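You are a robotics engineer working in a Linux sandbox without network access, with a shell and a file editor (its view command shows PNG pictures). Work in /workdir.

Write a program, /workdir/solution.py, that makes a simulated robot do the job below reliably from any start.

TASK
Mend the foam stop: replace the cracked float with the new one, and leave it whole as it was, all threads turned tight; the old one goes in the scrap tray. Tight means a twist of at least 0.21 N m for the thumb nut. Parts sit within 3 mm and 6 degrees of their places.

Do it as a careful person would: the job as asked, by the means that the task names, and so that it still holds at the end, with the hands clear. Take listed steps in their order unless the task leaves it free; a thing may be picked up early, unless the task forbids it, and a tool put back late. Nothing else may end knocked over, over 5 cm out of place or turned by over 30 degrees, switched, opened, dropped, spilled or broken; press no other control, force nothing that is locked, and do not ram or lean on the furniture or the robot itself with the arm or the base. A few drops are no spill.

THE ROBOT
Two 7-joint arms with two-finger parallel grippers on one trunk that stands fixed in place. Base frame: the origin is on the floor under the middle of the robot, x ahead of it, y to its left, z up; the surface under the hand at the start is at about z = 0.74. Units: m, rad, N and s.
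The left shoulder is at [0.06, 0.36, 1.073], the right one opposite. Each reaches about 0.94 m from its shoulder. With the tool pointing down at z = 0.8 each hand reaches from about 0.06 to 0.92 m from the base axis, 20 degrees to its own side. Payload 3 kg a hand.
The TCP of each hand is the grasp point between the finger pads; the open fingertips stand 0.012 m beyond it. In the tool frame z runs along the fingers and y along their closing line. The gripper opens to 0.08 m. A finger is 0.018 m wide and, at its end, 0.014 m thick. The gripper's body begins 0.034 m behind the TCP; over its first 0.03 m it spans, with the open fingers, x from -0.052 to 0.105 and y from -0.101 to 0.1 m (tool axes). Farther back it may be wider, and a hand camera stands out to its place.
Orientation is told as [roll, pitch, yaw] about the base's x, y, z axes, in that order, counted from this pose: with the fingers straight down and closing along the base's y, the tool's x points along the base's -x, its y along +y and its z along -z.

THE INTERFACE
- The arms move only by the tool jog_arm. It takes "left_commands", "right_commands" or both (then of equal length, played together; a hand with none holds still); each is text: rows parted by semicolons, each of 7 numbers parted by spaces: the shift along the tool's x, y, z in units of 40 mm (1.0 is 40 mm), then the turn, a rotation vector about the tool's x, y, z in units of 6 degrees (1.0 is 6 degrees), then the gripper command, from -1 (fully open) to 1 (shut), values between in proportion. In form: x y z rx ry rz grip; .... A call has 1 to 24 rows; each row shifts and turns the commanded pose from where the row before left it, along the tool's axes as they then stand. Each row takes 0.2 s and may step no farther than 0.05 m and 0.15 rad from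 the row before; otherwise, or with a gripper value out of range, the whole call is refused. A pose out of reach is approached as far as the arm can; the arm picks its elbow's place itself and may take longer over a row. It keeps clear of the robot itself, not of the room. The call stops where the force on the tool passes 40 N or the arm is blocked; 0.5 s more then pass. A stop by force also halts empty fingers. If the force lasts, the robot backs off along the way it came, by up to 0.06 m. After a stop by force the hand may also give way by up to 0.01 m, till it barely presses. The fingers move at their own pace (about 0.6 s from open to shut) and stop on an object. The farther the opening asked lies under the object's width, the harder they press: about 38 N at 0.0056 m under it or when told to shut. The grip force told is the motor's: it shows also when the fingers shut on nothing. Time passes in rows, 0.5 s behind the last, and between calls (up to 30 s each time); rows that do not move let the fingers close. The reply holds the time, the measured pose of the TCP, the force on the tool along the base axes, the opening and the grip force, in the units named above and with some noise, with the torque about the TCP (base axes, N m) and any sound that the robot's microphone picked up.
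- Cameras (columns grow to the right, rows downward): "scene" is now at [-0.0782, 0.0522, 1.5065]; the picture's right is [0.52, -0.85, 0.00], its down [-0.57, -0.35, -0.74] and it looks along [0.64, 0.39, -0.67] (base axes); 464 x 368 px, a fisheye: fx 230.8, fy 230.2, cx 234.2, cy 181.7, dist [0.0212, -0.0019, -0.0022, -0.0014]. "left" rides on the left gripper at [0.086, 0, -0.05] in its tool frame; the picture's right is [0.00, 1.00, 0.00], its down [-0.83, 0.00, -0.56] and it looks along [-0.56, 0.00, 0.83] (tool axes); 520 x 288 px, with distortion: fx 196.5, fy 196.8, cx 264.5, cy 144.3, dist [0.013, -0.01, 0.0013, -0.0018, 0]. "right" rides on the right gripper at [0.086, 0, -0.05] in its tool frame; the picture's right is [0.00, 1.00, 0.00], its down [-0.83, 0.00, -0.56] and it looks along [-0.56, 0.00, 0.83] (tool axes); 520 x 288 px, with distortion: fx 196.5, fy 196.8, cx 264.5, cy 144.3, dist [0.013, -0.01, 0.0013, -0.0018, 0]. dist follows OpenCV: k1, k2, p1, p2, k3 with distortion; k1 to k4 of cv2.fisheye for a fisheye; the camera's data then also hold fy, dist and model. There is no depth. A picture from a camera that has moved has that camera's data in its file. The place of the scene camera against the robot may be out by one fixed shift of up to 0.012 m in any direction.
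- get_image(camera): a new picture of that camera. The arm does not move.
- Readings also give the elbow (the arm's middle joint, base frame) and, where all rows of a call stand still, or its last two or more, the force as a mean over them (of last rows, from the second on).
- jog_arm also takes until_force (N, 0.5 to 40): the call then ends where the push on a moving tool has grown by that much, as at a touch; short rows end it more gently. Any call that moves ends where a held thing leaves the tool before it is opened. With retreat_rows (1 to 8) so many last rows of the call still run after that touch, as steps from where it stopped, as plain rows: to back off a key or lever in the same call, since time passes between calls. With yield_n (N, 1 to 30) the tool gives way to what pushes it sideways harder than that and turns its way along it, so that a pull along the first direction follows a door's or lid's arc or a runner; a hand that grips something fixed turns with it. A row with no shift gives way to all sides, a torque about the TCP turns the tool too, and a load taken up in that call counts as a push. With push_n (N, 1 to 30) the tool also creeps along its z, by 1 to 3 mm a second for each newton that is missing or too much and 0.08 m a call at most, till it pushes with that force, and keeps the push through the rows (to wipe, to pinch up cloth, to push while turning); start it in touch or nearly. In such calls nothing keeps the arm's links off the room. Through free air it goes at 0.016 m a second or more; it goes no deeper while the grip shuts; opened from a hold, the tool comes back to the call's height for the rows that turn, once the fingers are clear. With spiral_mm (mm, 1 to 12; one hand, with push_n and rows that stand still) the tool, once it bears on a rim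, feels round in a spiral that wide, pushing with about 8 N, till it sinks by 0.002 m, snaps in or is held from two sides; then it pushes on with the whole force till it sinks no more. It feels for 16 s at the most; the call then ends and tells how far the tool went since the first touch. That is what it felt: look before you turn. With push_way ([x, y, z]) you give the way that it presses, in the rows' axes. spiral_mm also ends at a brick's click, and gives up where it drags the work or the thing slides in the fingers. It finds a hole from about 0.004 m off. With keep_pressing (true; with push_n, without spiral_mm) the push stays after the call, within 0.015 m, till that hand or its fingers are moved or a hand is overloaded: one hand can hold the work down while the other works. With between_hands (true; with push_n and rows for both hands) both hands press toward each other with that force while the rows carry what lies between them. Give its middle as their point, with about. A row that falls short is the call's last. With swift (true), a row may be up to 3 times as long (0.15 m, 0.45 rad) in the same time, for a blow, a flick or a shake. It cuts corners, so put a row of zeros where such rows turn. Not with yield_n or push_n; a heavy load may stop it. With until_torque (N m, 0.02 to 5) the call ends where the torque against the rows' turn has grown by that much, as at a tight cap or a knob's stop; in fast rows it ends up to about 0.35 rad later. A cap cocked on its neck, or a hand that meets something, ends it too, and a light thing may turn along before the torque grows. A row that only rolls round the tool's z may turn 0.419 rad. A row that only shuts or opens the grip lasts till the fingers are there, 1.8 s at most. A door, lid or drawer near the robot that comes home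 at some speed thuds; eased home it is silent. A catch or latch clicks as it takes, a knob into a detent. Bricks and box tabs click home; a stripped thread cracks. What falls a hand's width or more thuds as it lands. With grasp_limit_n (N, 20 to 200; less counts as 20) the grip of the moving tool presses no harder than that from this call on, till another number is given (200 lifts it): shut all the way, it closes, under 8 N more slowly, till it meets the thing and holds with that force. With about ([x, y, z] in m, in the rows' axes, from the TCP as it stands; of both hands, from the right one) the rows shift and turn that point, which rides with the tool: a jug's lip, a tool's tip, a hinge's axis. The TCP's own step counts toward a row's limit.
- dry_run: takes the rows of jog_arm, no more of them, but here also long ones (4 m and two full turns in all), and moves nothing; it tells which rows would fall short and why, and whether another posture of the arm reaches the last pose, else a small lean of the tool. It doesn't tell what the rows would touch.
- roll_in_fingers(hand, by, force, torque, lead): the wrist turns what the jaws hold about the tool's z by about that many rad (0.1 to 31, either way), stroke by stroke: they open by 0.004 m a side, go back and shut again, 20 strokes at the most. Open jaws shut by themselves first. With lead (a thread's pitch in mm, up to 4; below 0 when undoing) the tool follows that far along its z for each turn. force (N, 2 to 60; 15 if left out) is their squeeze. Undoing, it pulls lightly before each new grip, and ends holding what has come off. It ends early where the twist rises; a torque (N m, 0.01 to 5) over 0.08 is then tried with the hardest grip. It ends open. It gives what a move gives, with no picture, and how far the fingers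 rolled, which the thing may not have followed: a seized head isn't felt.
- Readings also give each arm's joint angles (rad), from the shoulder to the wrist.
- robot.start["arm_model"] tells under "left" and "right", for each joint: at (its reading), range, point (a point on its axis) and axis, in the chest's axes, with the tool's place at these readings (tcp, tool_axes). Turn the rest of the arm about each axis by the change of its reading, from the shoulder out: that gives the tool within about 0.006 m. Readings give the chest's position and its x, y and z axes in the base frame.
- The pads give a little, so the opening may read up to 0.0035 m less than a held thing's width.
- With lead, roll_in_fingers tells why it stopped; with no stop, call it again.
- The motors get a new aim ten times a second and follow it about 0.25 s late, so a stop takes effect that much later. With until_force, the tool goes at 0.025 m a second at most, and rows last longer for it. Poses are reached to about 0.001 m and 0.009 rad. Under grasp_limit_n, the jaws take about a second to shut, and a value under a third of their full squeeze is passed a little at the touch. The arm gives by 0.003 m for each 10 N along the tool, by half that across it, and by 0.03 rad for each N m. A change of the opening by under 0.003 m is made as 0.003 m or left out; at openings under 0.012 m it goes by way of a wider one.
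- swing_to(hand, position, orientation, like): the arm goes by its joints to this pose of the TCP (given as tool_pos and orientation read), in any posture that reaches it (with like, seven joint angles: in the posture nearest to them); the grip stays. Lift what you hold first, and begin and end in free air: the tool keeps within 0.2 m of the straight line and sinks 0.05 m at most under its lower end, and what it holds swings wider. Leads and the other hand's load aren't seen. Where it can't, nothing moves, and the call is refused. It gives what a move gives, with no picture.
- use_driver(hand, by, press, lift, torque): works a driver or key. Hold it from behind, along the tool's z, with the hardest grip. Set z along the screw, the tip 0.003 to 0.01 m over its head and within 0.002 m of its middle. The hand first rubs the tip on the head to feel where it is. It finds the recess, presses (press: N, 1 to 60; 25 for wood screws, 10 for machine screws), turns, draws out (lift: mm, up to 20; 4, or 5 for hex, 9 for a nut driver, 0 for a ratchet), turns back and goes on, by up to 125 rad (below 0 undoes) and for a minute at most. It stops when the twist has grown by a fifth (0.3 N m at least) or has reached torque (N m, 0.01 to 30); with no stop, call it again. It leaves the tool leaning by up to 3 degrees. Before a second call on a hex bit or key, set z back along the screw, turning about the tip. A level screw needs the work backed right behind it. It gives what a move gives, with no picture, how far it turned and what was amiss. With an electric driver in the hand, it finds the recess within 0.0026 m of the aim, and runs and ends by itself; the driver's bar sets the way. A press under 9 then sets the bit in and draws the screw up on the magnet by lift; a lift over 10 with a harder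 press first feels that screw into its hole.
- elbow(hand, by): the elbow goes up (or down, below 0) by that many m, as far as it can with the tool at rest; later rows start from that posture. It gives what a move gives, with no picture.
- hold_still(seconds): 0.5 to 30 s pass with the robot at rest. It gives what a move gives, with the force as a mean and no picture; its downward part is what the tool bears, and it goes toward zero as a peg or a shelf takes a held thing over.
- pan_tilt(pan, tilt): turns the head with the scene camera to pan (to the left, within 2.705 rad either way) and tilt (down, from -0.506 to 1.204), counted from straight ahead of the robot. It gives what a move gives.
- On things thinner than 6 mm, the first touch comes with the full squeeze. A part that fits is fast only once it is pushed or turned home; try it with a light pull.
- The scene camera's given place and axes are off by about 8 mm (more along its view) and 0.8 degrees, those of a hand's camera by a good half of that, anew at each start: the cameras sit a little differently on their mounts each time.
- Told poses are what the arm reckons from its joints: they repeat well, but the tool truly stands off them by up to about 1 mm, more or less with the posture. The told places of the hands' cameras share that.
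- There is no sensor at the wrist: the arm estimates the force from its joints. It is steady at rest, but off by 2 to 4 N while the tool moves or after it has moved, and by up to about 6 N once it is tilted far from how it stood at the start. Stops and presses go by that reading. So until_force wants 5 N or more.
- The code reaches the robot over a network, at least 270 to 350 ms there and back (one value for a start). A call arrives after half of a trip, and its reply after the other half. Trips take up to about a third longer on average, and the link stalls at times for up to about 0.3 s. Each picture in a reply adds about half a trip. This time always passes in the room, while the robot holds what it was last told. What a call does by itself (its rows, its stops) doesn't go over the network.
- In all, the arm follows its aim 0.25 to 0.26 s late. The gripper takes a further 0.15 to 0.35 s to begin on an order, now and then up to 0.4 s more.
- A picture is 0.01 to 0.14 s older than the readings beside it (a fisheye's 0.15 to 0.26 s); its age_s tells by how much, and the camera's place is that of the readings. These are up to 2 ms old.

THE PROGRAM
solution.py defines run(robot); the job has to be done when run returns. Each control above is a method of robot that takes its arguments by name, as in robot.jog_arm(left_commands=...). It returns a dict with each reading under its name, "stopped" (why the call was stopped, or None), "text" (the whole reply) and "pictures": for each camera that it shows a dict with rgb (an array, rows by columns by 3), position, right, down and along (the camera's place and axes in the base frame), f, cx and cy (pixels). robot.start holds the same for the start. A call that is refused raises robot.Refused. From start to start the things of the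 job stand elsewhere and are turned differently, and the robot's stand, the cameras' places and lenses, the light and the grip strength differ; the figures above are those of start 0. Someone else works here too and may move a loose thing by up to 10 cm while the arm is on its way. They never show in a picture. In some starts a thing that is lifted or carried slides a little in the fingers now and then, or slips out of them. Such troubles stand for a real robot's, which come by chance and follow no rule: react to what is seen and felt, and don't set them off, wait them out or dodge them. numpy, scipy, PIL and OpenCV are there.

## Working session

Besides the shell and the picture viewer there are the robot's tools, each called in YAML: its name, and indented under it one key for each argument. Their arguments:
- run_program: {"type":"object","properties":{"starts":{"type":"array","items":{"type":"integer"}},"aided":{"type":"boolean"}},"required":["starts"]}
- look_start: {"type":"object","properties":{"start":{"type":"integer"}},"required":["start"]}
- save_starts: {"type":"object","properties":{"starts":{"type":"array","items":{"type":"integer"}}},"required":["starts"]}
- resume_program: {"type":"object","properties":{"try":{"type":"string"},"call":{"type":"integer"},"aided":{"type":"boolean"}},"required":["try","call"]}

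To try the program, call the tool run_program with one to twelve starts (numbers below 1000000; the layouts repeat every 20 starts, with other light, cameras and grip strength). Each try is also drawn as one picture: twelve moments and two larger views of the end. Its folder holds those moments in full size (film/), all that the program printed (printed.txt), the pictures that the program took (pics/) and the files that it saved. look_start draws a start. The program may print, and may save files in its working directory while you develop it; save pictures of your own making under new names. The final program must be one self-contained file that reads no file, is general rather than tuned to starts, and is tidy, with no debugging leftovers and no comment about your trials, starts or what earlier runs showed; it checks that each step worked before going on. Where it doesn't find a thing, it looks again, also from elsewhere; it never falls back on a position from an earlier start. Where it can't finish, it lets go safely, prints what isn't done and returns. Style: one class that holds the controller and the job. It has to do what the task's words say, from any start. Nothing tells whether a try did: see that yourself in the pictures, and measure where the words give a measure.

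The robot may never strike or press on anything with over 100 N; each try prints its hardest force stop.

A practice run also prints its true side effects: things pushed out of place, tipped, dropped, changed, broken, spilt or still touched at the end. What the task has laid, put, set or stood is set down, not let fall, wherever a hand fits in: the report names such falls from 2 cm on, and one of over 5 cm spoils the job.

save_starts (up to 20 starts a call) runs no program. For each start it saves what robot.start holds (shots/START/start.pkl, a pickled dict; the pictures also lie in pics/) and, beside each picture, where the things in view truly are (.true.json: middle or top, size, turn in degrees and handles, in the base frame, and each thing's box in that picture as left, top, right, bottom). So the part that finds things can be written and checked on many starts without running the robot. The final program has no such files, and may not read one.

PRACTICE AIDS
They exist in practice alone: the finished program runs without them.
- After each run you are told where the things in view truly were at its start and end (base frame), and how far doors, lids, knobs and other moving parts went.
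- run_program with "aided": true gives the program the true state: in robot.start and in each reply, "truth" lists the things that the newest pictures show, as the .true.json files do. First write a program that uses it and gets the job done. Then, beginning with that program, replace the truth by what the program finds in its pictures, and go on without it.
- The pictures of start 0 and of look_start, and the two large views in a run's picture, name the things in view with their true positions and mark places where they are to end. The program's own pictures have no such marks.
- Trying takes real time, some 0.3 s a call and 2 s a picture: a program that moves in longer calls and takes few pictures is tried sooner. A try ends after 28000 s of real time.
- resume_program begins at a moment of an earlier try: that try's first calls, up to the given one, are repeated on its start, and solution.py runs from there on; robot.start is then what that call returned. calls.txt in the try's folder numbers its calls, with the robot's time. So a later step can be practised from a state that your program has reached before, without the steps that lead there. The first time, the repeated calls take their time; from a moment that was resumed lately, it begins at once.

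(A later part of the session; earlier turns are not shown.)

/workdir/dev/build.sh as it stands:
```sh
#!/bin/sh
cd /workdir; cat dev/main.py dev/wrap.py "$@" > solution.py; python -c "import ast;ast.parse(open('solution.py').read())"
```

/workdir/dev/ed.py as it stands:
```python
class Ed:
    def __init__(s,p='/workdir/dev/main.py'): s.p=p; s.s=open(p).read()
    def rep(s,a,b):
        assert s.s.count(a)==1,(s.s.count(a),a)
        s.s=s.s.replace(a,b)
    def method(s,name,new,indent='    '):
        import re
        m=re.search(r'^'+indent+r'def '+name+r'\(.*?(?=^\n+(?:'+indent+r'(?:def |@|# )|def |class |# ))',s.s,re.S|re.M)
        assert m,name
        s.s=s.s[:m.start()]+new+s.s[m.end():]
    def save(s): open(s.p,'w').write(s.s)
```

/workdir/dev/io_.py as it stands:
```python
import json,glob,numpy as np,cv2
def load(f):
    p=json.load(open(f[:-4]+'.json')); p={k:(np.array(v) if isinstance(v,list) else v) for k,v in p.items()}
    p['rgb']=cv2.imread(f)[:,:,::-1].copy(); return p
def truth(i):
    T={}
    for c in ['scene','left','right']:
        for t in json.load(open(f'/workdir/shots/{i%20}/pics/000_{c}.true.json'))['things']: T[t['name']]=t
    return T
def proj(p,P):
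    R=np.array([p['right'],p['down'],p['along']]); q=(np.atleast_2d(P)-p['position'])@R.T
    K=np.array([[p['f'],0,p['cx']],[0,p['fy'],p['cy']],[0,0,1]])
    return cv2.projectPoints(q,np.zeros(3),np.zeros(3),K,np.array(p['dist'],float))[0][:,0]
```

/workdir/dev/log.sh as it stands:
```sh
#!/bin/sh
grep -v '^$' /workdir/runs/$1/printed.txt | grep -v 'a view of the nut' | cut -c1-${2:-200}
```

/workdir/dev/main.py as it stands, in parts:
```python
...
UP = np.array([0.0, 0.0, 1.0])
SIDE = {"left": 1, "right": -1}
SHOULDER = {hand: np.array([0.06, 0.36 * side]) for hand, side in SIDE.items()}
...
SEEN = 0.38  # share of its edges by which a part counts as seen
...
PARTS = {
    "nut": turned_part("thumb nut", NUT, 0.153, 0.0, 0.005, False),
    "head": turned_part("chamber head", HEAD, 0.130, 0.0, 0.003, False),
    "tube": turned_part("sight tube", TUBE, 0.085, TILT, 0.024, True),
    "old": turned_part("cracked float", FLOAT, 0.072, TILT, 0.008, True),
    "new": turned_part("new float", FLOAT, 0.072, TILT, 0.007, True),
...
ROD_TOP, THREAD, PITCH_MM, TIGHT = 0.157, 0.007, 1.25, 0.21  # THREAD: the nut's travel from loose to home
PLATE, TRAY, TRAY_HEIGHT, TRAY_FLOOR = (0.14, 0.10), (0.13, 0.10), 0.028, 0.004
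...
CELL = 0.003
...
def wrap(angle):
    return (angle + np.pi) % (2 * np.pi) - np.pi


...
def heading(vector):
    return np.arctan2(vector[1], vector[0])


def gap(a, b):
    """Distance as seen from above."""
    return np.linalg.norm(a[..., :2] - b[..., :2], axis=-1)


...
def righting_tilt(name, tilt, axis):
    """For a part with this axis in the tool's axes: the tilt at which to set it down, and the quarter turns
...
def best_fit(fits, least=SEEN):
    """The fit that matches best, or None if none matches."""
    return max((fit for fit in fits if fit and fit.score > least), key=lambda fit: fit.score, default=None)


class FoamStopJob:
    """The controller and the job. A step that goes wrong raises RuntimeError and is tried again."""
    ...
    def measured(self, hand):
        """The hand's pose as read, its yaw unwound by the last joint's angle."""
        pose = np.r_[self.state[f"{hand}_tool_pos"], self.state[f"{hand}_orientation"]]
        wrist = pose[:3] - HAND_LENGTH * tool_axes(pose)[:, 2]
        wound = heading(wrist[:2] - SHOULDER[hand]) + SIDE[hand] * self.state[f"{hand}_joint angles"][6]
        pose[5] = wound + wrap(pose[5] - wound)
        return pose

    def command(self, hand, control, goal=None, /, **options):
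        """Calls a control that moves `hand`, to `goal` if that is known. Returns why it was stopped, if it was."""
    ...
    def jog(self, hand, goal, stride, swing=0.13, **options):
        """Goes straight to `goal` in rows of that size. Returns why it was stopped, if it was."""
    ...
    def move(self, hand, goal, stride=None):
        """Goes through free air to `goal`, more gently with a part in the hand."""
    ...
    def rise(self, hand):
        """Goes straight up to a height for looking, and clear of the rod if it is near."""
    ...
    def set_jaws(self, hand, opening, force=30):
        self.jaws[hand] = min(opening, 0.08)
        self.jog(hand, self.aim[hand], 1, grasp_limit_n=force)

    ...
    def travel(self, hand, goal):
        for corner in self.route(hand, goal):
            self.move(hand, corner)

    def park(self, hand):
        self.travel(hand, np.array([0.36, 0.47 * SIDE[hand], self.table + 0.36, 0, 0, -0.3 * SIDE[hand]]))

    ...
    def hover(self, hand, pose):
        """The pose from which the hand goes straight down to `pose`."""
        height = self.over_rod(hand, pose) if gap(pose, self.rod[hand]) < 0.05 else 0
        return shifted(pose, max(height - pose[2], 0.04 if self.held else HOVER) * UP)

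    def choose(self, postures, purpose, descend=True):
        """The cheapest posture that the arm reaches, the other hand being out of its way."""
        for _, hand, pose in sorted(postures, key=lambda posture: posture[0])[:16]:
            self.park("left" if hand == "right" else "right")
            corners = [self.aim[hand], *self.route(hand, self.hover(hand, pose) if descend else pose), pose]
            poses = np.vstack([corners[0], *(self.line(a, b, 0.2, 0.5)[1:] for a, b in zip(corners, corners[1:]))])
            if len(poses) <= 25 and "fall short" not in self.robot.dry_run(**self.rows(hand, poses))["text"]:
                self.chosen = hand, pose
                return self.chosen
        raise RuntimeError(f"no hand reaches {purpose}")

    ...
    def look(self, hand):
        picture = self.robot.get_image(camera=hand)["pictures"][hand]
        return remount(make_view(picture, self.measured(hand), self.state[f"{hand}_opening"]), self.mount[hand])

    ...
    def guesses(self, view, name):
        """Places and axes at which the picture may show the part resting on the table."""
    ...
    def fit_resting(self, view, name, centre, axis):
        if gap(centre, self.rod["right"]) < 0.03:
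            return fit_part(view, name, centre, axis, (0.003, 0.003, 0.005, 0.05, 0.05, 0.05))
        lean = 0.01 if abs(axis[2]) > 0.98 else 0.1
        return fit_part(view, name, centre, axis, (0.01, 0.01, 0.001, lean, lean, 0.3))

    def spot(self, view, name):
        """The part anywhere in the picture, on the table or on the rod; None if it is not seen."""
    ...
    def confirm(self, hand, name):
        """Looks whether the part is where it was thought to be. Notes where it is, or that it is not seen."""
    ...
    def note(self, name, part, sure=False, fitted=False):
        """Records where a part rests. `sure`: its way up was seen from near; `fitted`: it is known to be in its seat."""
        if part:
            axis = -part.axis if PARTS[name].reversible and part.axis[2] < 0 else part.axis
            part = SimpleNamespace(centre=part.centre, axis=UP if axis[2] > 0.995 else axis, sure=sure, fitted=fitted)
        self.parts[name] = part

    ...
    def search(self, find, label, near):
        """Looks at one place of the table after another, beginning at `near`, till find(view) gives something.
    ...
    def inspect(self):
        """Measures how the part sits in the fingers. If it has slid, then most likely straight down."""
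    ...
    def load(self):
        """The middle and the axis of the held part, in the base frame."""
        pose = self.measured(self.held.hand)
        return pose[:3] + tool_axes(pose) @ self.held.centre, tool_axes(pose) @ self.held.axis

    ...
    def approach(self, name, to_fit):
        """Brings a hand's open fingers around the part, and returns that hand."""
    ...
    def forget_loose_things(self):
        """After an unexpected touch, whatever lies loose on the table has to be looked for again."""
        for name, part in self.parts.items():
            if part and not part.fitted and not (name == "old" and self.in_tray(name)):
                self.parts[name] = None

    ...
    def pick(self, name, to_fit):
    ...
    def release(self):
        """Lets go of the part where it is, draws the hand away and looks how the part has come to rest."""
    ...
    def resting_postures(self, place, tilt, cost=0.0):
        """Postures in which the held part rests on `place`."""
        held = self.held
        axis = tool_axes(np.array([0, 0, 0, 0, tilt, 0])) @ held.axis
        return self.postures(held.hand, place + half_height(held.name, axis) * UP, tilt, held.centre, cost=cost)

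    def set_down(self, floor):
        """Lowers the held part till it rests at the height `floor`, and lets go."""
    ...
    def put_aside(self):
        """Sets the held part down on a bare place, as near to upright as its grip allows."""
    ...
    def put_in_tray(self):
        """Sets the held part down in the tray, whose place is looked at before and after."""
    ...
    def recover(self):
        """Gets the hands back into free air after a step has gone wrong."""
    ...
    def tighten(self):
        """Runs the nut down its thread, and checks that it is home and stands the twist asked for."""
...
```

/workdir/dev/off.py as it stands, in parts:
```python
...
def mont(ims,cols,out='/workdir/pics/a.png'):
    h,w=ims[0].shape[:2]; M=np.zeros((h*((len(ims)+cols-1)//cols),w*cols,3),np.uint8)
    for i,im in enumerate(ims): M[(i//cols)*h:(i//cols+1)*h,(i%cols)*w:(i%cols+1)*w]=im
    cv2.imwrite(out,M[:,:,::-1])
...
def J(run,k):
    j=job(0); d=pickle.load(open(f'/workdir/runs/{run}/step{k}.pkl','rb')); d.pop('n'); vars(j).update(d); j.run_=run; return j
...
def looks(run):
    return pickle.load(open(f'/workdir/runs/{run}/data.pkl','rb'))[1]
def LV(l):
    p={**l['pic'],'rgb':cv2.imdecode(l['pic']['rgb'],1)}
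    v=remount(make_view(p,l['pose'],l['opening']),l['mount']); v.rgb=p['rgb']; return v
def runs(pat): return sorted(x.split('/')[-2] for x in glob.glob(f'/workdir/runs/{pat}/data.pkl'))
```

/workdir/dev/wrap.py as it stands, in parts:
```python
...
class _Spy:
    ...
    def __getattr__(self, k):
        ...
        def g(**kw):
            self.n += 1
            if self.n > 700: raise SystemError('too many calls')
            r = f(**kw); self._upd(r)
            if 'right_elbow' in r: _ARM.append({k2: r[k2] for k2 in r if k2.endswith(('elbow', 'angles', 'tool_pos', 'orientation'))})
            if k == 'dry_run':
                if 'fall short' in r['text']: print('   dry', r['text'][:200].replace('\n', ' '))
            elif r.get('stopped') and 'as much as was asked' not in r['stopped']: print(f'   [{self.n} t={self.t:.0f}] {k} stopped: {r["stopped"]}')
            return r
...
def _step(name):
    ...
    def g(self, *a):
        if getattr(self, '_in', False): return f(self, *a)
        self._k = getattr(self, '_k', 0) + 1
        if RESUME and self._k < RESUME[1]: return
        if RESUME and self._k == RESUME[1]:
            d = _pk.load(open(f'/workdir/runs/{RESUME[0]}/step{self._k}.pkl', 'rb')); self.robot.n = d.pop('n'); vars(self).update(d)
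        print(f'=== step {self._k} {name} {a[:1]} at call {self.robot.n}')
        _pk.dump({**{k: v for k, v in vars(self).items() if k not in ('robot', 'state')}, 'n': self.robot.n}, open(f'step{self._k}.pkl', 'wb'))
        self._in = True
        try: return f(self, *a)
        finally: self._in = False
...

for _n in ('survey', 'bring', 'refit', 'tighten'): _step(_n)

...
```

```bash
cd /workdir && cat > dev/x1.py <<'EOF'


def run(robot):
    r = _Spy(robot); j = FoamStopJob(r)
    hand = min(SIDE, key=lambda h: j.aim[h][2])
    j.jaws[hand] = j.state[f"{hand}_opening"]
    def T(tag):
        print(tag, 'Tz', j.state[f"{hand}_ft_torque"], 'yaw', round(j.measured(hand)[5], 4), 'open', j.state[f"{hand}_opening"], 'grip', j.state[f"{hand}_grasp_force"], j.state['stopped'])
    def Y():
        r.get_image(camera=hand); print('      truth', r.truth['nut']['yaw'], r.truth['nut']['centre'])
    T('start'); Y()
    pose = j.aim[hand].copy()
    pose[5] = heading(pose[:2] - SHOULDER[hand]) - 0.6 * SIDE[hand] + 0.3
    j.move(hand, pose); T('moved')
    for rep in range(2):
        j.set_jaws(hand, 0.04)
        for k in range(2):
            j.jog(hand, j.aim[hand] - [0, 0, 0, 0, 0, 0.09], 1, 0.03, until_torque=0.6); T('free turn')
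        j.command(hand, 'hold_still', seconds=1); T('still')
        j.set_jaws(hand, 0, force=200); T('shut')
        j.command(hand, 'hold_still', seconds=1); T('still')
        for k in range(4):
            j.jog(hand, j.aim[hand] - [0, 0, 0, 0, 0, 0.09], 1, 0.03, until_torque=0.6); T('turn')
        j.command(hand, 'hold_still', seconds=1); T('still')
        print(j.state['text'])
        j.set_jaws(hand, 0.04); T('opened')
        j.command(hand, 'hold_still', seconds=1); T('still'); Y()
        j.move(hand, pose); T('moved')
    print('\n' * 3000)
EOF
dev/build.sh dev/x1.py; grep -n "roll_in_fingers" runs/016_start4[48]/calls.txt runs/016_start50/calls.txt
```

```text
runs/016_start44/calls.txt:52:52 142.7 s roll_in_fingers
runs/016_start44/calls.txt:53:53 205.9 s roll_in_fingers
runs/016_start44/calls.txt:54:54 266.6 s roll_in_fingers
runs/016_start44/calls.txt:232:232 629.4 s roll_in_fingers
runs/016_start44/calls.txt:233:233 695.7 s roll_in_fingers
runs/016_start44/calls.txt:234:234 731.7 s roll_in_fingers
runs/016_start44/calls.txt:249:249 768.3 s roll_in_fingers
runs/016_start48/calls.txt:54:54 149.1 s roll_in_fingers
runs/016_start48/calls.txt:55:55 224.8 s roll_in_fingers
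runs/016_start48/calls.txt:56:56 270.7 s roll_in_fingers
runs/016_start48/calls.txt:271:271 721.8 s roll_in_fingers
runs/016_start48/calls.txt:272:272 787.5 s roll_in_fingers
runs/016_start48/calls.txt:273:273 813.5 s roll_in_fingers
runs/016_start50/calls.txt:52:52 146.6 s roll_in_fingers
runs/016_start50/calls.txt:53:53 210.3 s roll_in_fingers
runs/016_start50/calls.txt:54:54 271.0 s roll_in_fingers
runs/016_start50/calls.txt:218:218 633.9 s roll_in_fingers
runs/016_start50/calls.txt:219:219 698.8 s roll_in_fingers
runs/016_start50/calls.txt:220:220 725.5 s roll_in_fingers
runs/016_start50/calls.txt:234:234 761.4 s roll_in_fingers
runs/016_start50/calls.txt:249:249 797.2 s roll_in_fingers
```

resume_program:
  try: "016_start50"
  call: 220
  aided: true

```text
start 50: the program ran to its end; ended at 779 s after 32 calls; force stops 0; side effects: none; picture: runs/017_start50/film.png
truly, at the start (base frame, m): new float middle [0.675, 0.224, 0.759], turned 122.0 degrees; sight tube middle [0.575, 0.05, 0.825], turned -90.0 degrees; chamber head middle [0.575, 0.05, 0.87], turned -90.0 degrees; thumb nut middle [0.575, 0.05, 0.893], turned -90.0 degrees; cracked float middle [0.575, 0.05, 0.812], turned -90.0 degrees; fob scrap top [0.577, -0.184, 0.744], turned -124.0 degrees; scrap tray middle [0.577, -0.184, 0.754], turned -124.0 degrees
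truly, at the end (base frame, m): new float middle [0.575, 0.049, 0.812], turned 134.0 degrees; sight tube middle [0.575, 0.05, 0.825], turned -75.0 degrees; chamber head middle [0.575, 0.05, 0.87], turned -91.0 degrees; thumb nut middle [0.575, 0.05, 0.893], turned -125.0 degrees; cracked float middle [0.576, -0.187, 0.763], turned -110.0 degrees; fob scrap top [0.577, -0.184, 0.744], turned -124.0 degrees; scrap tray middle [0.577, -0.184, 0.754], turned -124.0 degrees; leaflet middle [0.859, 0.333, 0.873], turned -98.0 degrees
```

```bash
cd /workdir && dev/log.sh 017_start50 400
```

```text
start Tz [0.21, 0.11, -0.11] yaw -0.057 open 0.0482 grip 0.0 the twist at the wrist rose to the torque asked for
      truth -109.0 [0.575, 0.05, 0.893]
moved Tz [0.33, -0.09, 0.01] yaw 1.572 open 0.0482 grip 0.1 None
free turn Tz [0.34, -0.22, -0.01] yaw 1.485 open 0.0402 grip 0.1 None
free turn Tz [0.19, -0.04, 0.09] yaw 1.395 open 0.0402 grip 0.0 None
still Tz [0.18, -0.03, 0.09] yaw 1.396 open 0.0402 grip 0.0 None
shut Tz [0.22, 0.08, -0.06] yaw 1.396 open 0.0314 grip 41.0 None
still Tz [0.05, -0.16, 0.27] yaw 1.398 open 0.0314 grip 41.1 None
turn Tz [0.19, 0.01, 0.26] yaw 1.313 open 0.0314 grip 40.7 None
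turn Tz [0.32, -0.16, 0.54] yaw 1.227 open 0.0317 grip 41.3 None
turn Tz [0.06, -0.16, 0.2] yaw 1.135 open 0.0318 grip 41.0 None
turn Tz [-0.14, -0.07, 0.13] yaw 1.04 open 0.0317 grip 41.3 None
still Tz [-0.23, -0.13, -0.17] yaw 1.033 open 0.0317 grip 41.1 None
time_s: 748.3
left_tool_pos: [0.3591, 0.4688, 1.0999]
left_orientation: [0.0, 0.001, -0.3]
left_ft_force: [-1.1, 0.9, -1.6]
left_mean force: [-0.94, 1.0, -1.57]
left_ft_torque: [-0.22, -0.11, -0.02]
left_opening: 0.0714
left_grasp_force: 0.1
left_joint angles: [-0.093, -0.784, -0.22, 2.674, -0.164, 1.243, -0.496]
left_elbow: [-0.1069, 0.3631, 1.354]
right_tool_pos: [0.5749, 0.05, 0.8992]
right_orientation: [0.0, 0.002, 1.033]
right_ft_force: [0.6, -0.2, 0.0]
right_mean force: [0.71, -0.53, 0.29]
right_ft_torque: [-0.23, -0.13, -0.17]
right_opening: 0.0317
right_grasp_force: 41.1
right_joint angles: [0.49, 0.541, 0.204, 1.777, -0.141, 0.84, -0.274]
right_elbow: [0.2571, -0.236, 1.3019]
chest position: [-0.0, 0.0001, 1.0729]
chest axes: [[1.0, 0.0, 0.0], [0.0, 1.0, 0.0], [0.0, 0.0, 1.0]]
head pan, tilt: [-0.138, 0.878]
opened Tz [-0.04, 0.06, -0.11] yaw 1.033 open 0.0397 grip 0.0 None
still Tz [-0.04, 0.05, -0.12] yaw 1.033 open 0.0397 grip 0.1 None
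      truth -117.0 [0.575, 0.05, 0.893]
moved Tz [0.1, -0.22, 0.0] yaw 1.569 open 0.0397 grip 0.1 None
free turn Tz [0.13, -0.28, -0.02] yaw 1.485 open 0.0397 grip 0.1 None
free turn Tz [0.13, -0.13, 0.02] yaw 1.391 open 0.0397 grip 0.0 None
still Tz [0.12, -0.12, 0.01] yaw 1.393 open 0.0397 grip 0.1 None
shut Tz [0.18, -0.26, 0.15] yaw 1.391 open 0.031 grip 41.3 None
still Tz [-0.01, -0.45, -0.17] yaw 1.389 open 0.031 grip 40.9 None
   [24 t=765] jog_arm stopped: stopped in row 4 (right hand): the torque grew by the amount asked; the commanded pose is now the measured one
turn Tz [0.06, -0.46, -0.08] yaw 1.342 open 0.031 grip 41.5 stopped in row 4 (right hand): the torque grew by the amount asked; the commanded pose is now the measured one
turn Tz [-0.09, -0.53, 0.34] yaw 1.274 open 0.031 grip 41.1 None
turn Tz [-0.17, -0.37, 0.48] yaw 1.185 open 0.031 grip 41.2 None
turn Tz [0.1, -0.39, 0.61] yaw 1.094 open 0.0315 grip 41.0 None
still Tz [0.28, -0.06, 0.09] yaw 1.086 open 0.0315 grip 41.3 None
time_s: 773.0
left_tool_pos: [0.3591, 0.4688, 1.0999]
left_orientation: [0.0, 0.001, -0.3]
left_ft_force: [-0.6, 0.9, -2.2]
left_mean force: [-0.6, 0.98, -2.16]
left_ft_torque: [-0.2, -0.07, -0.05]
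left_opening: 0.0714
left_grasp_force: 0.1
left_joint angles: [-0.093, -0.784, -0.22, 2.674, -0.164, 1.243, -0.496]
left_elbow: [-0.1069, 0.3631, 1.354]
right_tool_pos: [0.5749, 0.05, 0.8999]
right_orientation: [0.0, -0.002, 1.086]
right_ft_force: [0.2, -2.4, 1.1]
right_mean force: [-0.74, -2.27, 1.35]
right_ft_torque: [0.28, -0.06, 0.09]
right_opening: 0.0315
right_grasp_force: 41.3
right_joint angles: [0.476, 0.539, 0.218, 1.782, -0.148, 0.834, -0.321]
right_elbow: [0.257, -0.238, 1.3028]
chest position: [-0.0, 0.0001, 1.0729]
chest axes: [[1.0, 0.0, 0.0], [0.0, 1.0, 0.0], [0.0, 0.0, 1.0]]
head pan, tilt: [-0.138, 0.878]
opened Tz [0.1, -0.34, 0.03] yaw 1.077 open 0.0395 grip 0.1 None
still Tz [0.1, -0.34, 0.03] yaw 1.077 open 0.0395 grip 0.2 None
      truth -125.0 [0.575, 0.05, 0.893]
moved Tz [-0.06, 0.01, 0.1] yaw 1.573 open 0.0395 grip 0.0 None
```

```bash
cd /workdir && cat > dev/x1.py <<'EOF'


def run(robot):
    r = _Spy(robot); j = FoamStopJob(r)
    hand = min(SIDE, key=lambda h: j.aim[h][2])
    j.jaws[hand] = j.state[f"{hand}_opening"]
    def Tz(): 
        for l in j.state['text'].split('\n'):
            if 'sound' in l or 'heard' in l: print(l)
        return j.state[f"{hand}_ft_torque"][2]
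    def Y():
        r.get_image(camera=hand); print('      truth nut', r.truth['nut']['yaw'], r.truth['nut']['centre'], 'head', r.truth['head']['yaw'], 'tube', r.truth['tube']['yaw'])
    Y()
    pose = j.aim[hand].copy()
    pose[5] = heading(pose[:2] - SHOULDER[hand]) - 0.6 * SIDE[hand] + 0.3
    j.move(hand, pose)
    for rep in range(6):
        j.set_jaws(hand, 0, force=200); a = []; op = []
        for k in range(8):
            j.jog(hand, j.aim[hand] - [0, 0, 0, 0, 0, 0.08], 1, 0.04); a.append(Tz()); op.append(j.state[f"{hand}_opening"])
            r.get_image(camera=hand); op[-1] = (op[-1], r.truth['nut']['yaw'])
        j.set_jaws(hand, 0.04); b = [Tz()]
        for k in range(4):
            j.jog(hand, j.aim[hand] - [0, 0, 0, 0, 0, 0.08], 1, 0.04); b.append(Tz())
        print('held', a, np.mean(a).round(2), 'free', b, np.mean(b).round(2)); print(op); Y()
        j.move(hand, pose)
    print('\n' * 3000)
EOF
dev/build.sh dev/x1.py
```

```text
(no output)
```

resume_program:
  try: "016_start50"
  call: 220
  aided: true

```text
start 50: the program ran to its end; ended at 892 s after 146 calls; force stops 0; side effects: none; picture: runs/018_start50/film.png
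truly, at the start (base frame, m): new float middle [0.675, 0.224, 0.759], turned 122.0 degrees; sight tube middle [0.575, 0.05, 0.825], turned -90.0 degrees; chamber head middle [0.575, 0.05, 0.87], turned -90.0 degrees; thumb nut middle [0.575, 0.05, 0.893], turned -90.0 degrees; cracked float middle [0.575, 0.05, 0.812], turned -90.0 degrees; fob scrap top [0.577, -0.184, 0.744], turned -124.0 degrees; scrap tray middle [0.577, -0.184, 0.754], turned -124.0 degrees
truly, at the end (base frame, m): new float middle [0.575, 0.049, 0.812], turned 134.0 degrees; sight tube middle [0.575, 0.05, 0.825], turned -75.0 degrees; chamber head middle [0.575, 0.05, 0.87], turned -91.0 degrees; thumb nut middle [0.575, 0.05, 0.893], turned -131.0 degrees; cracked float middle [0.576, -0.187, 0.763], turned -110.0 degrees; fob scrap top [0.577, -0.184, 0.744], turned -124.0 degrees; scrap tray middle [0.577, -0.184, 0.754], turned -124.0 degrees; leaflet middle [0.859, 0.333, 0.873], turned -98.0 degrees
```

```bash
cd /workdir && dev/log.sh 018_start50 400
```

```text
      truth nut -109.0 [0.575, 0.05, 0.893] head -91.0 tube -75.0
held [0.32, 0.51, 0.55, 0.41, 0.48, 0.66, 0.42, 0.25] 0.45 free [-0.06, -0.01, 0.05, -0.03, -0.05] -0.02
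[(0.031, -110.0), (0.031, -113.0), (0.031, -117.0), (0.031, -120.0), (0.031, -124.0), (0.0314, -125.0), (0.0317, -125.0), (0.0318, -125.0)]
      truth nut -125.0 [0.575, 0.05, 0.893] head -91.0 tube -75.0
held [0.28, 0.21, -0.05, 0.08, 0.37, 0.47, 0.09, 0.25] 0.21 free [-0.12, -0.17, -0.15, -0.26, -0.14] -0.17
[(0.0318, -125.0), (0.0317, -125.0), (0.0314, -125.0), (0.031, -125.0), (0.031, -125.0), (0.0314, -126.0), (0.0317, -126.0), (0.0318, -126.0)]
      truth nut -126.0 [0.575, 0.05, 0.893] head -91.0 tube -75.0
held [0.38, 0.27, 0.23, 0.09, 0.35, 0.69, 0.28, 0.27] 0.32 free [-0.03, -0.05, -0.02, 0.03, 0.0] -0.01
[(0.0317, -127.0), (0.0318, -127.0), (0.0317, -127.0), (0.0312, -127.0), (0.031, -127.0), (0.0312, -127.0), (0.0317, -128.0), (0.0318, -128.0)]
      truth nut -128.0 [0.575, 0.05, 0.893] head -91.0 tube -75.0
held [0.45, 0.44, 0.2, 0.16, 0.5, 0.7, 0.37, 0.28] 0.39 free [-0.01, 0.03, 0.06, 0.04, 0.01] 0.03
[(0.0317, -128.0), (0.0318, -128.0), (0.0317, -128.0), (0.0314, -128.0), (0.031, -128.0), (0.031, -128.0), (0.0315, -129.0), (0.0317, -129.0)]
      truth nut -129.0 [0.575, 0.05, 0.893] head -91.0 tube -75.0
held [0.46, 0.37, 0.02, 0.04, 0.12, 0.71, 0.58, 0.53] 0.35 free [0.08, 0.18, 0.19, 0.11, 0.17] 0.15
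[(0.0317, -129.0), (0.0318, -129.0), (0.0317, -129.0), (0.0314, -129.0), (0.031, -129.0), (0.031, -130.0), (0.0314, -130.0), (0.0317, -130.0)]
      truth nut -130.0 [0.575, 0.05, 0.893] head -91.0 tube -75.0
held [0.44, 0.44, 0.09, 0.04, 0.04, 0.59, 0.71, 0.47] 0.35 free [-0.02, -0.14, -0.14, -0.22, -0.08] -0.12
[(0.0317, -131.0), (0.0318, -131.0), (0.0318, -131.0), (0.0315, -131.0), (0.031, -131.0), (0.031, -131.0), (0.0314, -131.0), (0.0317, -131.0)]
      truth nut -131.0 [0.575, 0.05, 0.893] head -91.0 tube -75.0
```

```bash
cd /workdir/dev && cp main.py main_016b.py && cat > e1.py <<'EOF'
from ed import Ed
e = Ed()
e.method('hand_points', '''def sweep(profile, ys):
    """Points every few millimetres along a profile in the tool's x and z, repeated at each y."""
    corners = np.array(profile)
    return [(x, y, z) for a, b in zip(corners, corners[1:])
            for x, z in np.linspace(a, b, int(np.linalg.norm(b - a) / 0.008) + 2) for y in ys]


def hand_points(opening):
    """Points on the fingers, the palm, its socket and the camera, in the tool's axes."""
    fingers = [(x, side * (opening / 2 + y), z) for x in (-0.009, 0, 0.009) for side in (-1, 1)
               for y, z in ((0, 0.012), (0.007, 0.012), (0.014, 0.012), (0.02, -0.012))]
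    palm = sweep([(-0.032, -0.044), (-0.02, -0.034), (0.02, -0.034), (0.032, -0.044)], np.linspace(-0.101, 0.101, 17))
    socket = sweep([(-0.038, -0.045), (-0.052, -0.045), (-0.052, -0.09)], (-0.018, -0.006, 0.006, 0.018))
    camera = sweep([(0.055, -0.07), (0.072, -0.04), (0.112, -0.04), (0.112, -0.085)], (-0.018, 0, 0.018))
    return np.vstack([fingers, palm, socket, camera])
''', indent='')
e.save()
EOF
python e1.py && cat > t17.py <<'EOF'
from off import *
ims=[]
for run in runs('016_*'):
    L=looks(run)
    for i,l in enumerate(L):
        t=l['truth'].get('old')
        if l['step']!=5 or l['held'] or not t or t['centre'][2]>0.78: continue
        j=J(run,6) if glob.glob(f'/workdir/runs/{run}/step6.pkl') else None
        if not j: continue
        v=LV(l); c=np.array(t['centre']); j.parts['old']=None
        g=j.guesses(v,'old'); d=min([gap(p,c) for p,a in g]+[9])
        f=j.spot(v,'old'); ft=j.fit_resting(v,'old',c,UP)
        print(run,i,'dist',np.linalg.norm(c-v.eye).round(2),'guess',round(d,3),'true fit',round(ft.score,2),'spot',f and (round(f.score,2),gap(f.centre,c).round(3),f.axis.round(1)), j.surface[int((c[0]-0.12)/CELL),int((c[1]+0.7)/CELL)])
        if len(ims)<12: ims+= [v.rgb,np.repeat((v.cues['old']*255).astype(np.uint8)[...,None],3,2)]
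mont(ims,4)
EOF
python t17.py
```

```text
016_start40 28 dist 0.2 guess 0.003 true fit 0.42 spot (np.float64(0.45), np.float64(0.001), array([0., 0., 1.])) True
016_start40 29 dist 0.28 guess 0.002 true fit 0.65 spot (np.float64(0.68), np.float64(0.001), array([-0.,  0.,  1.])) True
016_start42 40 dist 0.18 guess 0.005 true fit 0.51 spot (np.float64(0.48), np.float64(0.001), array([-0.,  0.,  1.])) True
016_start42 41 dist 0.26 guess 0.001 true fit 0.66 spot (np.float64(0.66), np.float64(0.001), array([0., 0., 1.])) True
016_start42 42 dist 0.26 guess 0.002 true fit 0.63 spot (np.float64(0.62), np.float64(0.001), array([0., 0., 1.])) True
016_start42 43 dist 0.33 guess 0.15 true fit 0.0 spot None True
016_start42 44 dist 0.33 guess 0.221 true fit 0.11 spot None True
016_start42 45 dist 0.4 guess 0.017 true fit 0.58 spot None True
016_start43 28 dist 0.19 guess 0.002 true fit 0.64 spot (np.float64(0.64), np.float64(0.0), array([ 0., -0.,  1.])) True
016_start43 29 dist 0.27 guess 0.001 true fit 0.69 spot (np.float64(0.72), np.float64(0.0), array([ 0., -0.,  1.])) True
016_start44 28 dist 0.18 guess 0.006 true fit 0.55 spot (np.float64(0.56), np.float64(0.001), array([ 0., -0.,  1.])) True
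016_start44 29 dist 0.27 guess 0.002 true fit 0.68 spot (np.float64(0.7), np.float64(0.001), array([ 0., -0.,  1.])) True
016_start46 33 dist 0.18 guess 0.003 true fit 0.65 spot (np.float64(0.67), np.float64(0.0), array([ 0., -0.,  1.])) True
016_start46 34 dist 0.27 guess 0.002 true fit 0.76 spot (np.float64(0.78), np.float64(0.001), array([-0.,  0.,  1.])) True
016_start47 28 dist 0.19 guess 0.004 true fit 0.46 spot (np.float64(0.45), np.float64(0.001), array([ 0., -0.,  1.])) True
016_start47 29 dist 0.27 guess 0.001 true fit 0.59 spot (np.float64(0.57), np.float64(0.002), array([0., 0., 1.])) True
016_start48 33 dist 0.18 guess 0.006 true fit 0.41 spot None True
016_start48 34 dist 0.26 guess 0.0 true fit 0.63 spot (np.float64(0.63), np.float64(0.001), array([ 0., -0.,  1.])) True
016_start49 28 dist 0.19 guess 0.002 true fit 0.6 spot (np.float64(0.61), np.float64(0.001), array([-0.,  0.,  1.])) True
016_start49 29 dist 0.27 guess 0.001 true fit 0.64 spot (np.float64(0.65), np.float64(0.001), array([0., 0., 1.])) True
016_start50 28 dist 0.18 guess 0.004 true fit 0.64 spot (np.float64(0.59), np.float64(0.001), array([ 0., -0.,  1.])) True
016_start50 29 dist 0.26 guess 0.003 true fit 0.72 spot (np.float64(0.73), np.float64(0.002), array([0., 0., 1.])) True
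016_start51 28 dist 0.19 guess 0.002 true fit 0.53 spot (np.float64(0.53), np.float64(0.0), array([0., 0., 1.])) True
016_start51 29 dist 0.27 guess 0.001 true fit 0.61 spot (np.float64(0.61), np.float64(0.0), array([ 0., -0.,  1.])) True
016_start52 28 dist 0.19 guess 0.004 true fit 0.39 spot (np.float64(0.4), np.float64(0.002), array([0., 0., 1.])) True
016_start52 29 dist 0.27 guess 0.004 true fit 0.56 spot (np.float64(0.57), np.float64(0.002), array([-0., -0.,  1.])) True
```

View /workdir/pics/a.png

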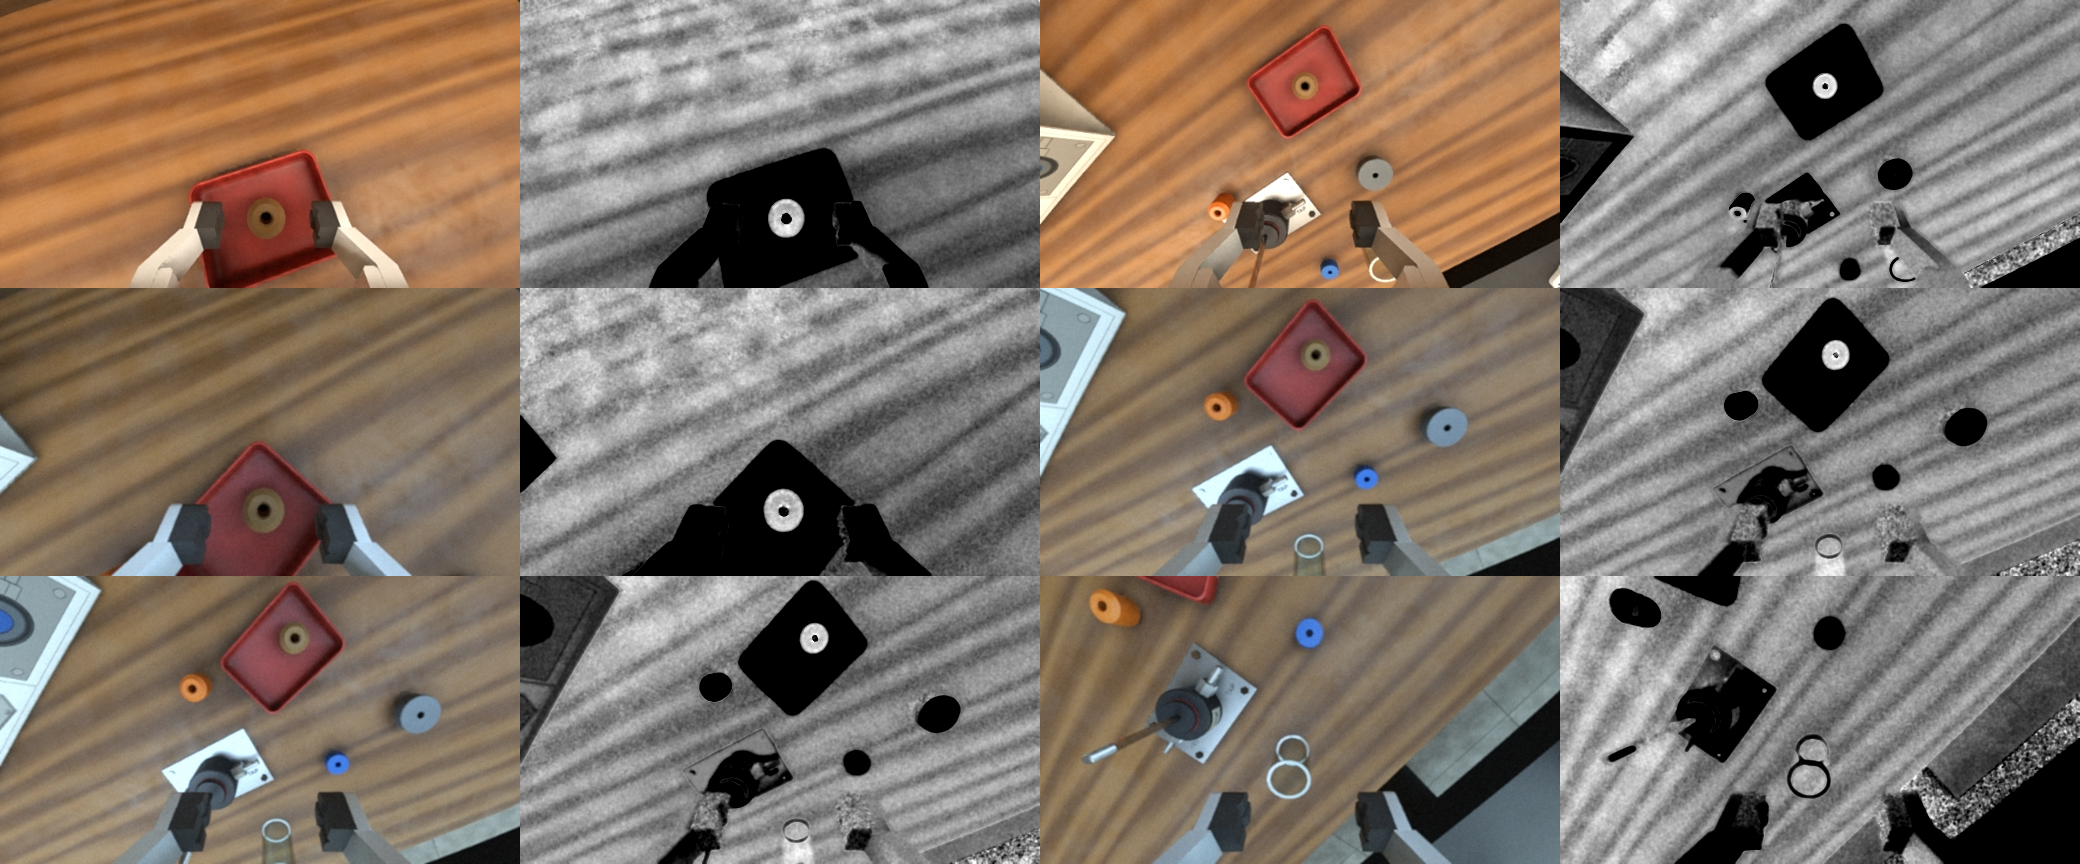

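```bash
cd /workdir/dev && cat > e2.py <<'EOF'
from ed import Ed
e = Ed()
# bookkeeping
e.rep('''        self.held = None
        self.chosen,''', '''        self.last_place = {}  # where each part was last seen, or slipped from
        self.mirages = {name: [] for name in PARTS}  # places where a part seemed to be from afar, but was not
        self.held = None
        self.chosen,''')
e.rep('''            name, self.held = self.held.name, None
            raise RuntimeError(f"the {PARTS[name].label} has slipped''', '''            name, self.held = self.held.name, None
            self.last_place[name] = pose[:3]
            raise RuntimeError(f"the {PARTS[name].label} has slipped''')
e.rep('''            part = SimpleNamespace(centre=part.centre, axis=UP if axis[2] > 0.995 else axis, sure=sure, fitted=fitted)
''', '''            part = SimpleNamespace(centre=part.centre, axis=UP if axis[2] > 0.995 else axis, sure=sure, fitted=fitted)
            self.last_place[name] = part.centre
''')
e.rep('''            costs += 3 * (failed_hand == hand) * np.all(np.abs(poses - failed) < [0.04] * 3 + [1, 0.2, 0.5], axis=1)
''', '''            alike = np.abs(poses - failed) < [0.04] * 3 + [1, 0.2, 0.5]
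            costs += alike[:, :3].all(axis=1) + 2 * (failed_hand == hand) * alike.all(axis=1)
''')
e.rep('''other != name] + [foot]
''', '''other != name]
        taken += [foot, *self.mirages[name]]
''')
e.method('confirm', '''    def confirm(self, hand, name):
        """Looks whether the part is where it was thought to be. Notes where it is, or that it is not seen."""
        view, part = self.look(hand), self.parts[name]
        found = best_fit([self.fit_resting(view, name, part.centre, part.axis)], 0.25 if part.sure else SEEN)
        other = None if found and found.score > 0.5 and part.axis[2] > 0.98 and part.sure else self.spot(view, name)
        if other and (not found or other.score > found.score + 0.1 * part.sure):
            found = other
        self.note(name, found, sure=found is not None and gap(found.centre, view.eye) < 0.15)
        if not found:
            self.mirages[name] += [] if part.sure else [part.centre]
            raise RuntimeError(f"the {PARTS[name].label} is not seen where it was")
''')
e.method('search', '''    def search(self, find, label, near):
        """Looks at one place of the table after another, beginning at `near`, till find(view) gives something.
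        The tool points at the place, so that neither the fingers nor their load hide it."""
        places = [np.array([x, y]) for x in (0.35, 0.55, 0.75) for y in (-0.4, -0.15, 0.1, 0.35)]
        for distance, tilt in ((0.23, 0.3), (0.17, 0.5)):
            for place in [near[:2], *sorted(places, key=lambda place: gap(place, near))]:
                postures = [posture for hand in ([self.held.hand] if self.held else SIDE) for posture in self.postures(
                    hand, np.r_[place, self.table], self.aim[hand][4] if self.held else tilt, distance * UP,
                    cost=gap(self.aim[hand], place))]
                try:
                    hand, pose = self.choose(postures, "a place to look from", descend=False)
                except RuntimeError:
                    continue
                self.travel(hand, pose)
                found = find(self.look(hand))
                if found:
                    return found
            self.mirages = {name: [] for name in PARTS}
        raise LookupError(f"the {label} is nowhere to be seen")
''')
e.rep('''            self.forget_loose_things()
            raise RuntimeError(f"something is in the way to''', '''            raise RuntimeError(f"something is in the way to''')
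e.rep('''        self.forget_loose_things()
        raise RuntimeError(f"something is in the way under''', '''        raise RuntimeError(f"something is in the way under''')
e.method('forget_loose_things', '')
e.s = e.s.replace('        return hand\n\n\n    def unscrew', '        return hand\n\n    def unscrew')
e.method('release', '''    def release(self):
        """Lets go of the part where it is, draws the hand away and looks how the part has come to rest."""
        hand, name, width = self.held.hand, self.held.name, self.held.width
        centre, axis = self.load()
        upright = (abs(axis[2]) if PARTS[name].reversible else axis[2]) > 0.96
        self.held = None
        self.note(name, SimpleNamespace(centre=centre, axis=UP if upright else axis), sure=upright)
        self.set_jaws(hand, width + 0.015)
        self.rise(hand)
        self.confirm(hand, name)
''')
e.method('put_in_tray', '''    def put_in_tray(self):
        """Sets the held part down in the tray, whose place is looked at before and after. The part may
        lean a little when it is let go, which keeps the hand clear of the tray's rim."""
        held = self.held
        tray = self.search(self.spot_tray, "scrap tray", self.tray.centre)
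        tilt, _ = righting_tilt(held.name, self.aim[held.hand][4], held.axis)
        postures = [posture for lean in (0, 0.2) for x in (0, -0.02, 0.02) for posture in self.resting_postures(
            tray.centre + tray.axes @ [x, 0, TRAY_FLOOR], tilt - lean, 20 * abs(x) + 2 * lean)]
        try:
            hand, pose = self.choose(postures, "the scrap tray")
        except RuntimeError:
            return self.put_aside()
        self.travel(hand, self.hover(hand, pose))
        self.inspect()
        self.set_down(self.table + TRAY_FLOOR)
        self.search(self.spot_tray, "scrap tray", tray.centre)
''')
e.method('bring', '''    def persist(self, step):
        """Repeats a step till it tells that it is done, recovering from whatever goes wrong in it."""
        troubled = False
        for _ in range(14):
            try:
                if troubled:
                    troubled = False
                    self.recover()
                if step():
                    return
            except RuntimeError as trouble:
                print(f"Trying again: {trouble}.")
                troubled = True
        raise RuntimeError("a step has gone wrong too often")

    def bring(self, name, put, arrived, to_fit=False):
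        """Tells whether `arrived` holds for where the part is seen. If not, takes it and moves it on by `put`."""
        if not self.held:
            if not self.parts[name]:
                near = self.last_place.get(name, self.rod["right"])
                self.note(name, self.search(lambda view: self.spot(view, name), PARTS[name].label, near))
            if arrived(name):
                return True
            self.pick(name, to_fit)
        put()
        return False
''')
e.method('refit', '''    def take_off(self, name):
        return self.bring(name, self.put_aside, self.is_aside)

    def refit(self, name):
        done = self.bring(name, self.put_on_rod, self.is_on_rod, to_fit=True)
        if done:
            self.note(name, self.parts[name], sure=True, fitted=True)
        return done
''')
e.method('nip_up', '''    def twists(self, hand, count):
        """Turns the hand on, the way that tightens, in small steps; returns the twist read after each."""
        readings = []
        for _ in range(count):
            self.jog(hand, self.aim[hand] - [0, 0, 0, 0, 0, 0.08], 1, 0.03, until_torque=0.6)
            readings.append(self.state[f"{hand}_ft_torque"][2])
        return readings

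    def nip_up(self, hand):
        """Turns the nut on with the hardest grip; returns the twist that it stood, over that of the empty hand."""
        pose = self.aim[hand].copy()
        pose[5] = heading(pose[:2] - SHOULDER[hand]) - 0.6 * SIDE[hand] + 0.3
        self.move(hand, pose)
        self.set_jaws(hand, 0, force=200)
        loaded = sorted(self.twists(hand, 5))[2:]
        self.set_jaws(hand, 0.05)
        return np.mean(loaded) - np.mean(self.twists(hand, 3))
''')
e.method('tighten', '''    def tighten(self):
        """Runs the nut down its thread, and checks that it is home and stands the twist asked for."""
        kind = PARTS["nut"]
        hand = self.approach("nut", True)
        for _ in range(5):
            if self.command(hand, "roll_in_fingers", hand=hand, by=31, force=15, lead=PITCH_MM, torque=0.3):
                break
        twist = self.nip_up(hand)
        self.rise(hand)
        view = self.look(hand)
        nut = best_fit(self.fit_resting(view, "nut", self.rod[hand] + height * UP, UP)
                       for height in (kind.seat, kind.seat + THREAD))
        if not nut:
            raise RuntimeError("the thumb nut is not seen on the rod")
        self.note("nut", nut, sure=True, fitted=True)
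        return twist > TIGHT and nut.centre[2] < self.rod[hand][2] + kind.seat + 0.002
''')
e.rep('''            ("taking off the nut", lambda: self.bring("nut", self.put_aside, self.is_aside)),
            ("taking off the head", lambda: self.bring("head", self.put_aside, self.is_aside)),
            ("taking off the tube", lambda: self.bring("tube", self.put_aside, self.is_aside)),
''', '''            ("taking off the nut", lambda: self.take_off("nut")),
            ("taking off the head", lambda: self.take_off("head")),
            ("taking off the tube", lambda: self.take_off("tube")),
''')
e.rep('''                steps[0][1]()
''', '''                self.persist(steps[0][1])
''')
e.rep('''        self.note("new", best_fit(self.spot(view, "new") for view in views))
''', '''        self.note("new", best_fit(self.spot(view, "new") for view in views))
        return True
''')
e.rep('''        self.failures.append(self.chosen)
''', '''        self.failures += [self.chosen] if self.chosen else []
''')
e.rep('''        raise LookupError(f"the nut is not seen well enough by the {hand} hand")''', '''        raise RuntimeError(f"the nut is not seen well enough by the {hand} hand")''')
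e.save()
EOF
python e2.py && grep -n "def unscrew" -B4 main.py && python -c "import main"
```

```text
855-            if np.linalg.norm(offset) > 0.0015:
856-                self.jog(hand, shifted(self.aim[hand], offset), 0.003, until_force=6)
857-        return hand
858-
859:    def unscrew(self, hand):
```

```bash
cd /workdir/dev && python - <<'EOF'
from ed import Ed
e = Ed()
e.rep('''        self.park("left" if hand == "right" else "right")
        top = self.rod[hand]''', '''        self.park("left" if hand == "right" else "right")
        self.mount[hand] = np.zeros(6)
        top = self.rod[hand]''')
e.save()
w = Ed('/workdir/dev/wrap.py')
w.rep("for _n in ('survey', 'bring', 'refit', 'tighten'): _step(_n)", "_step('persist')")
w.rep("print(f'=== step {self._k} {name} {a[:1]} at call {self.robot.n}')", "print(f'=== step {self._k} at call {self.robot.n}')")
w.rep("self.n > 700", "self.n > 1500")
w.rep("self.robot.n = d.pop('n'); vars(self).update(d)", "self.robot.n = d.pop('n'); vars(self).update(d); self.last_place.update({n: p.centre for n, p in self.parts.items() if p})")
w.save()
EOF
cat > fault.py <<'EOF'


# ---- practice only: lets parts fall on purpose, to exercise the recovery
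PLAN = None
_move = FoamStopJob.move
def _faulty(self, hand, goal, stride=None):
    global PLAN, _rng
    if PLAN is None:
        _rng = np.random.default_rng(int(1e4 * abs(self.robot.start['left_tool_pos'][0] + 7 * self.robot.start['right_tool_pos'][1])) + SEED)
        PLAN = {k: _rng.choice(MODES) for k in STEPS if _rng.random() < CHANCE}
        print('PLAN', PLAN)
    if self.held and self._k in PLAN and gap(goal, self.aim[hand]) > 0.05:
        mode = PLAN.pop(self._k); f = _rng.uniform(0.1, 0.95)
        mid = self.aim[hand] + f * (goal - self.aim[hand])
        _move(self, hand, mid)
        if mode == 'tip':
            mid = mid.copy(); mid[4] += -1.1 if mid[4] > 0.4 else 1.1; mid[2] = max(mid[2], 0.93 if gap(mid, self.rod[hand]) < 0.13 else 0.85)
            try: _move(self, hand, mid)
            except RuntimeError as t: print('   (fault move)', t)
        print(f'FAULT {mode} {self.held.name} at {self.aim[hand]}')
        self.set_jaws(hand, 0.08); self.set_jaws(hand, 0)
    return _move(self, hand, goal, stride)
FoamStopJob.move = _faulty
SEED, MODES, STEPS, CHANCE = 0, ['drop', 'tip'], range(2, 10), 0.6
EOF
./build.sh dev/fault.py
```

```text
(no output)
```

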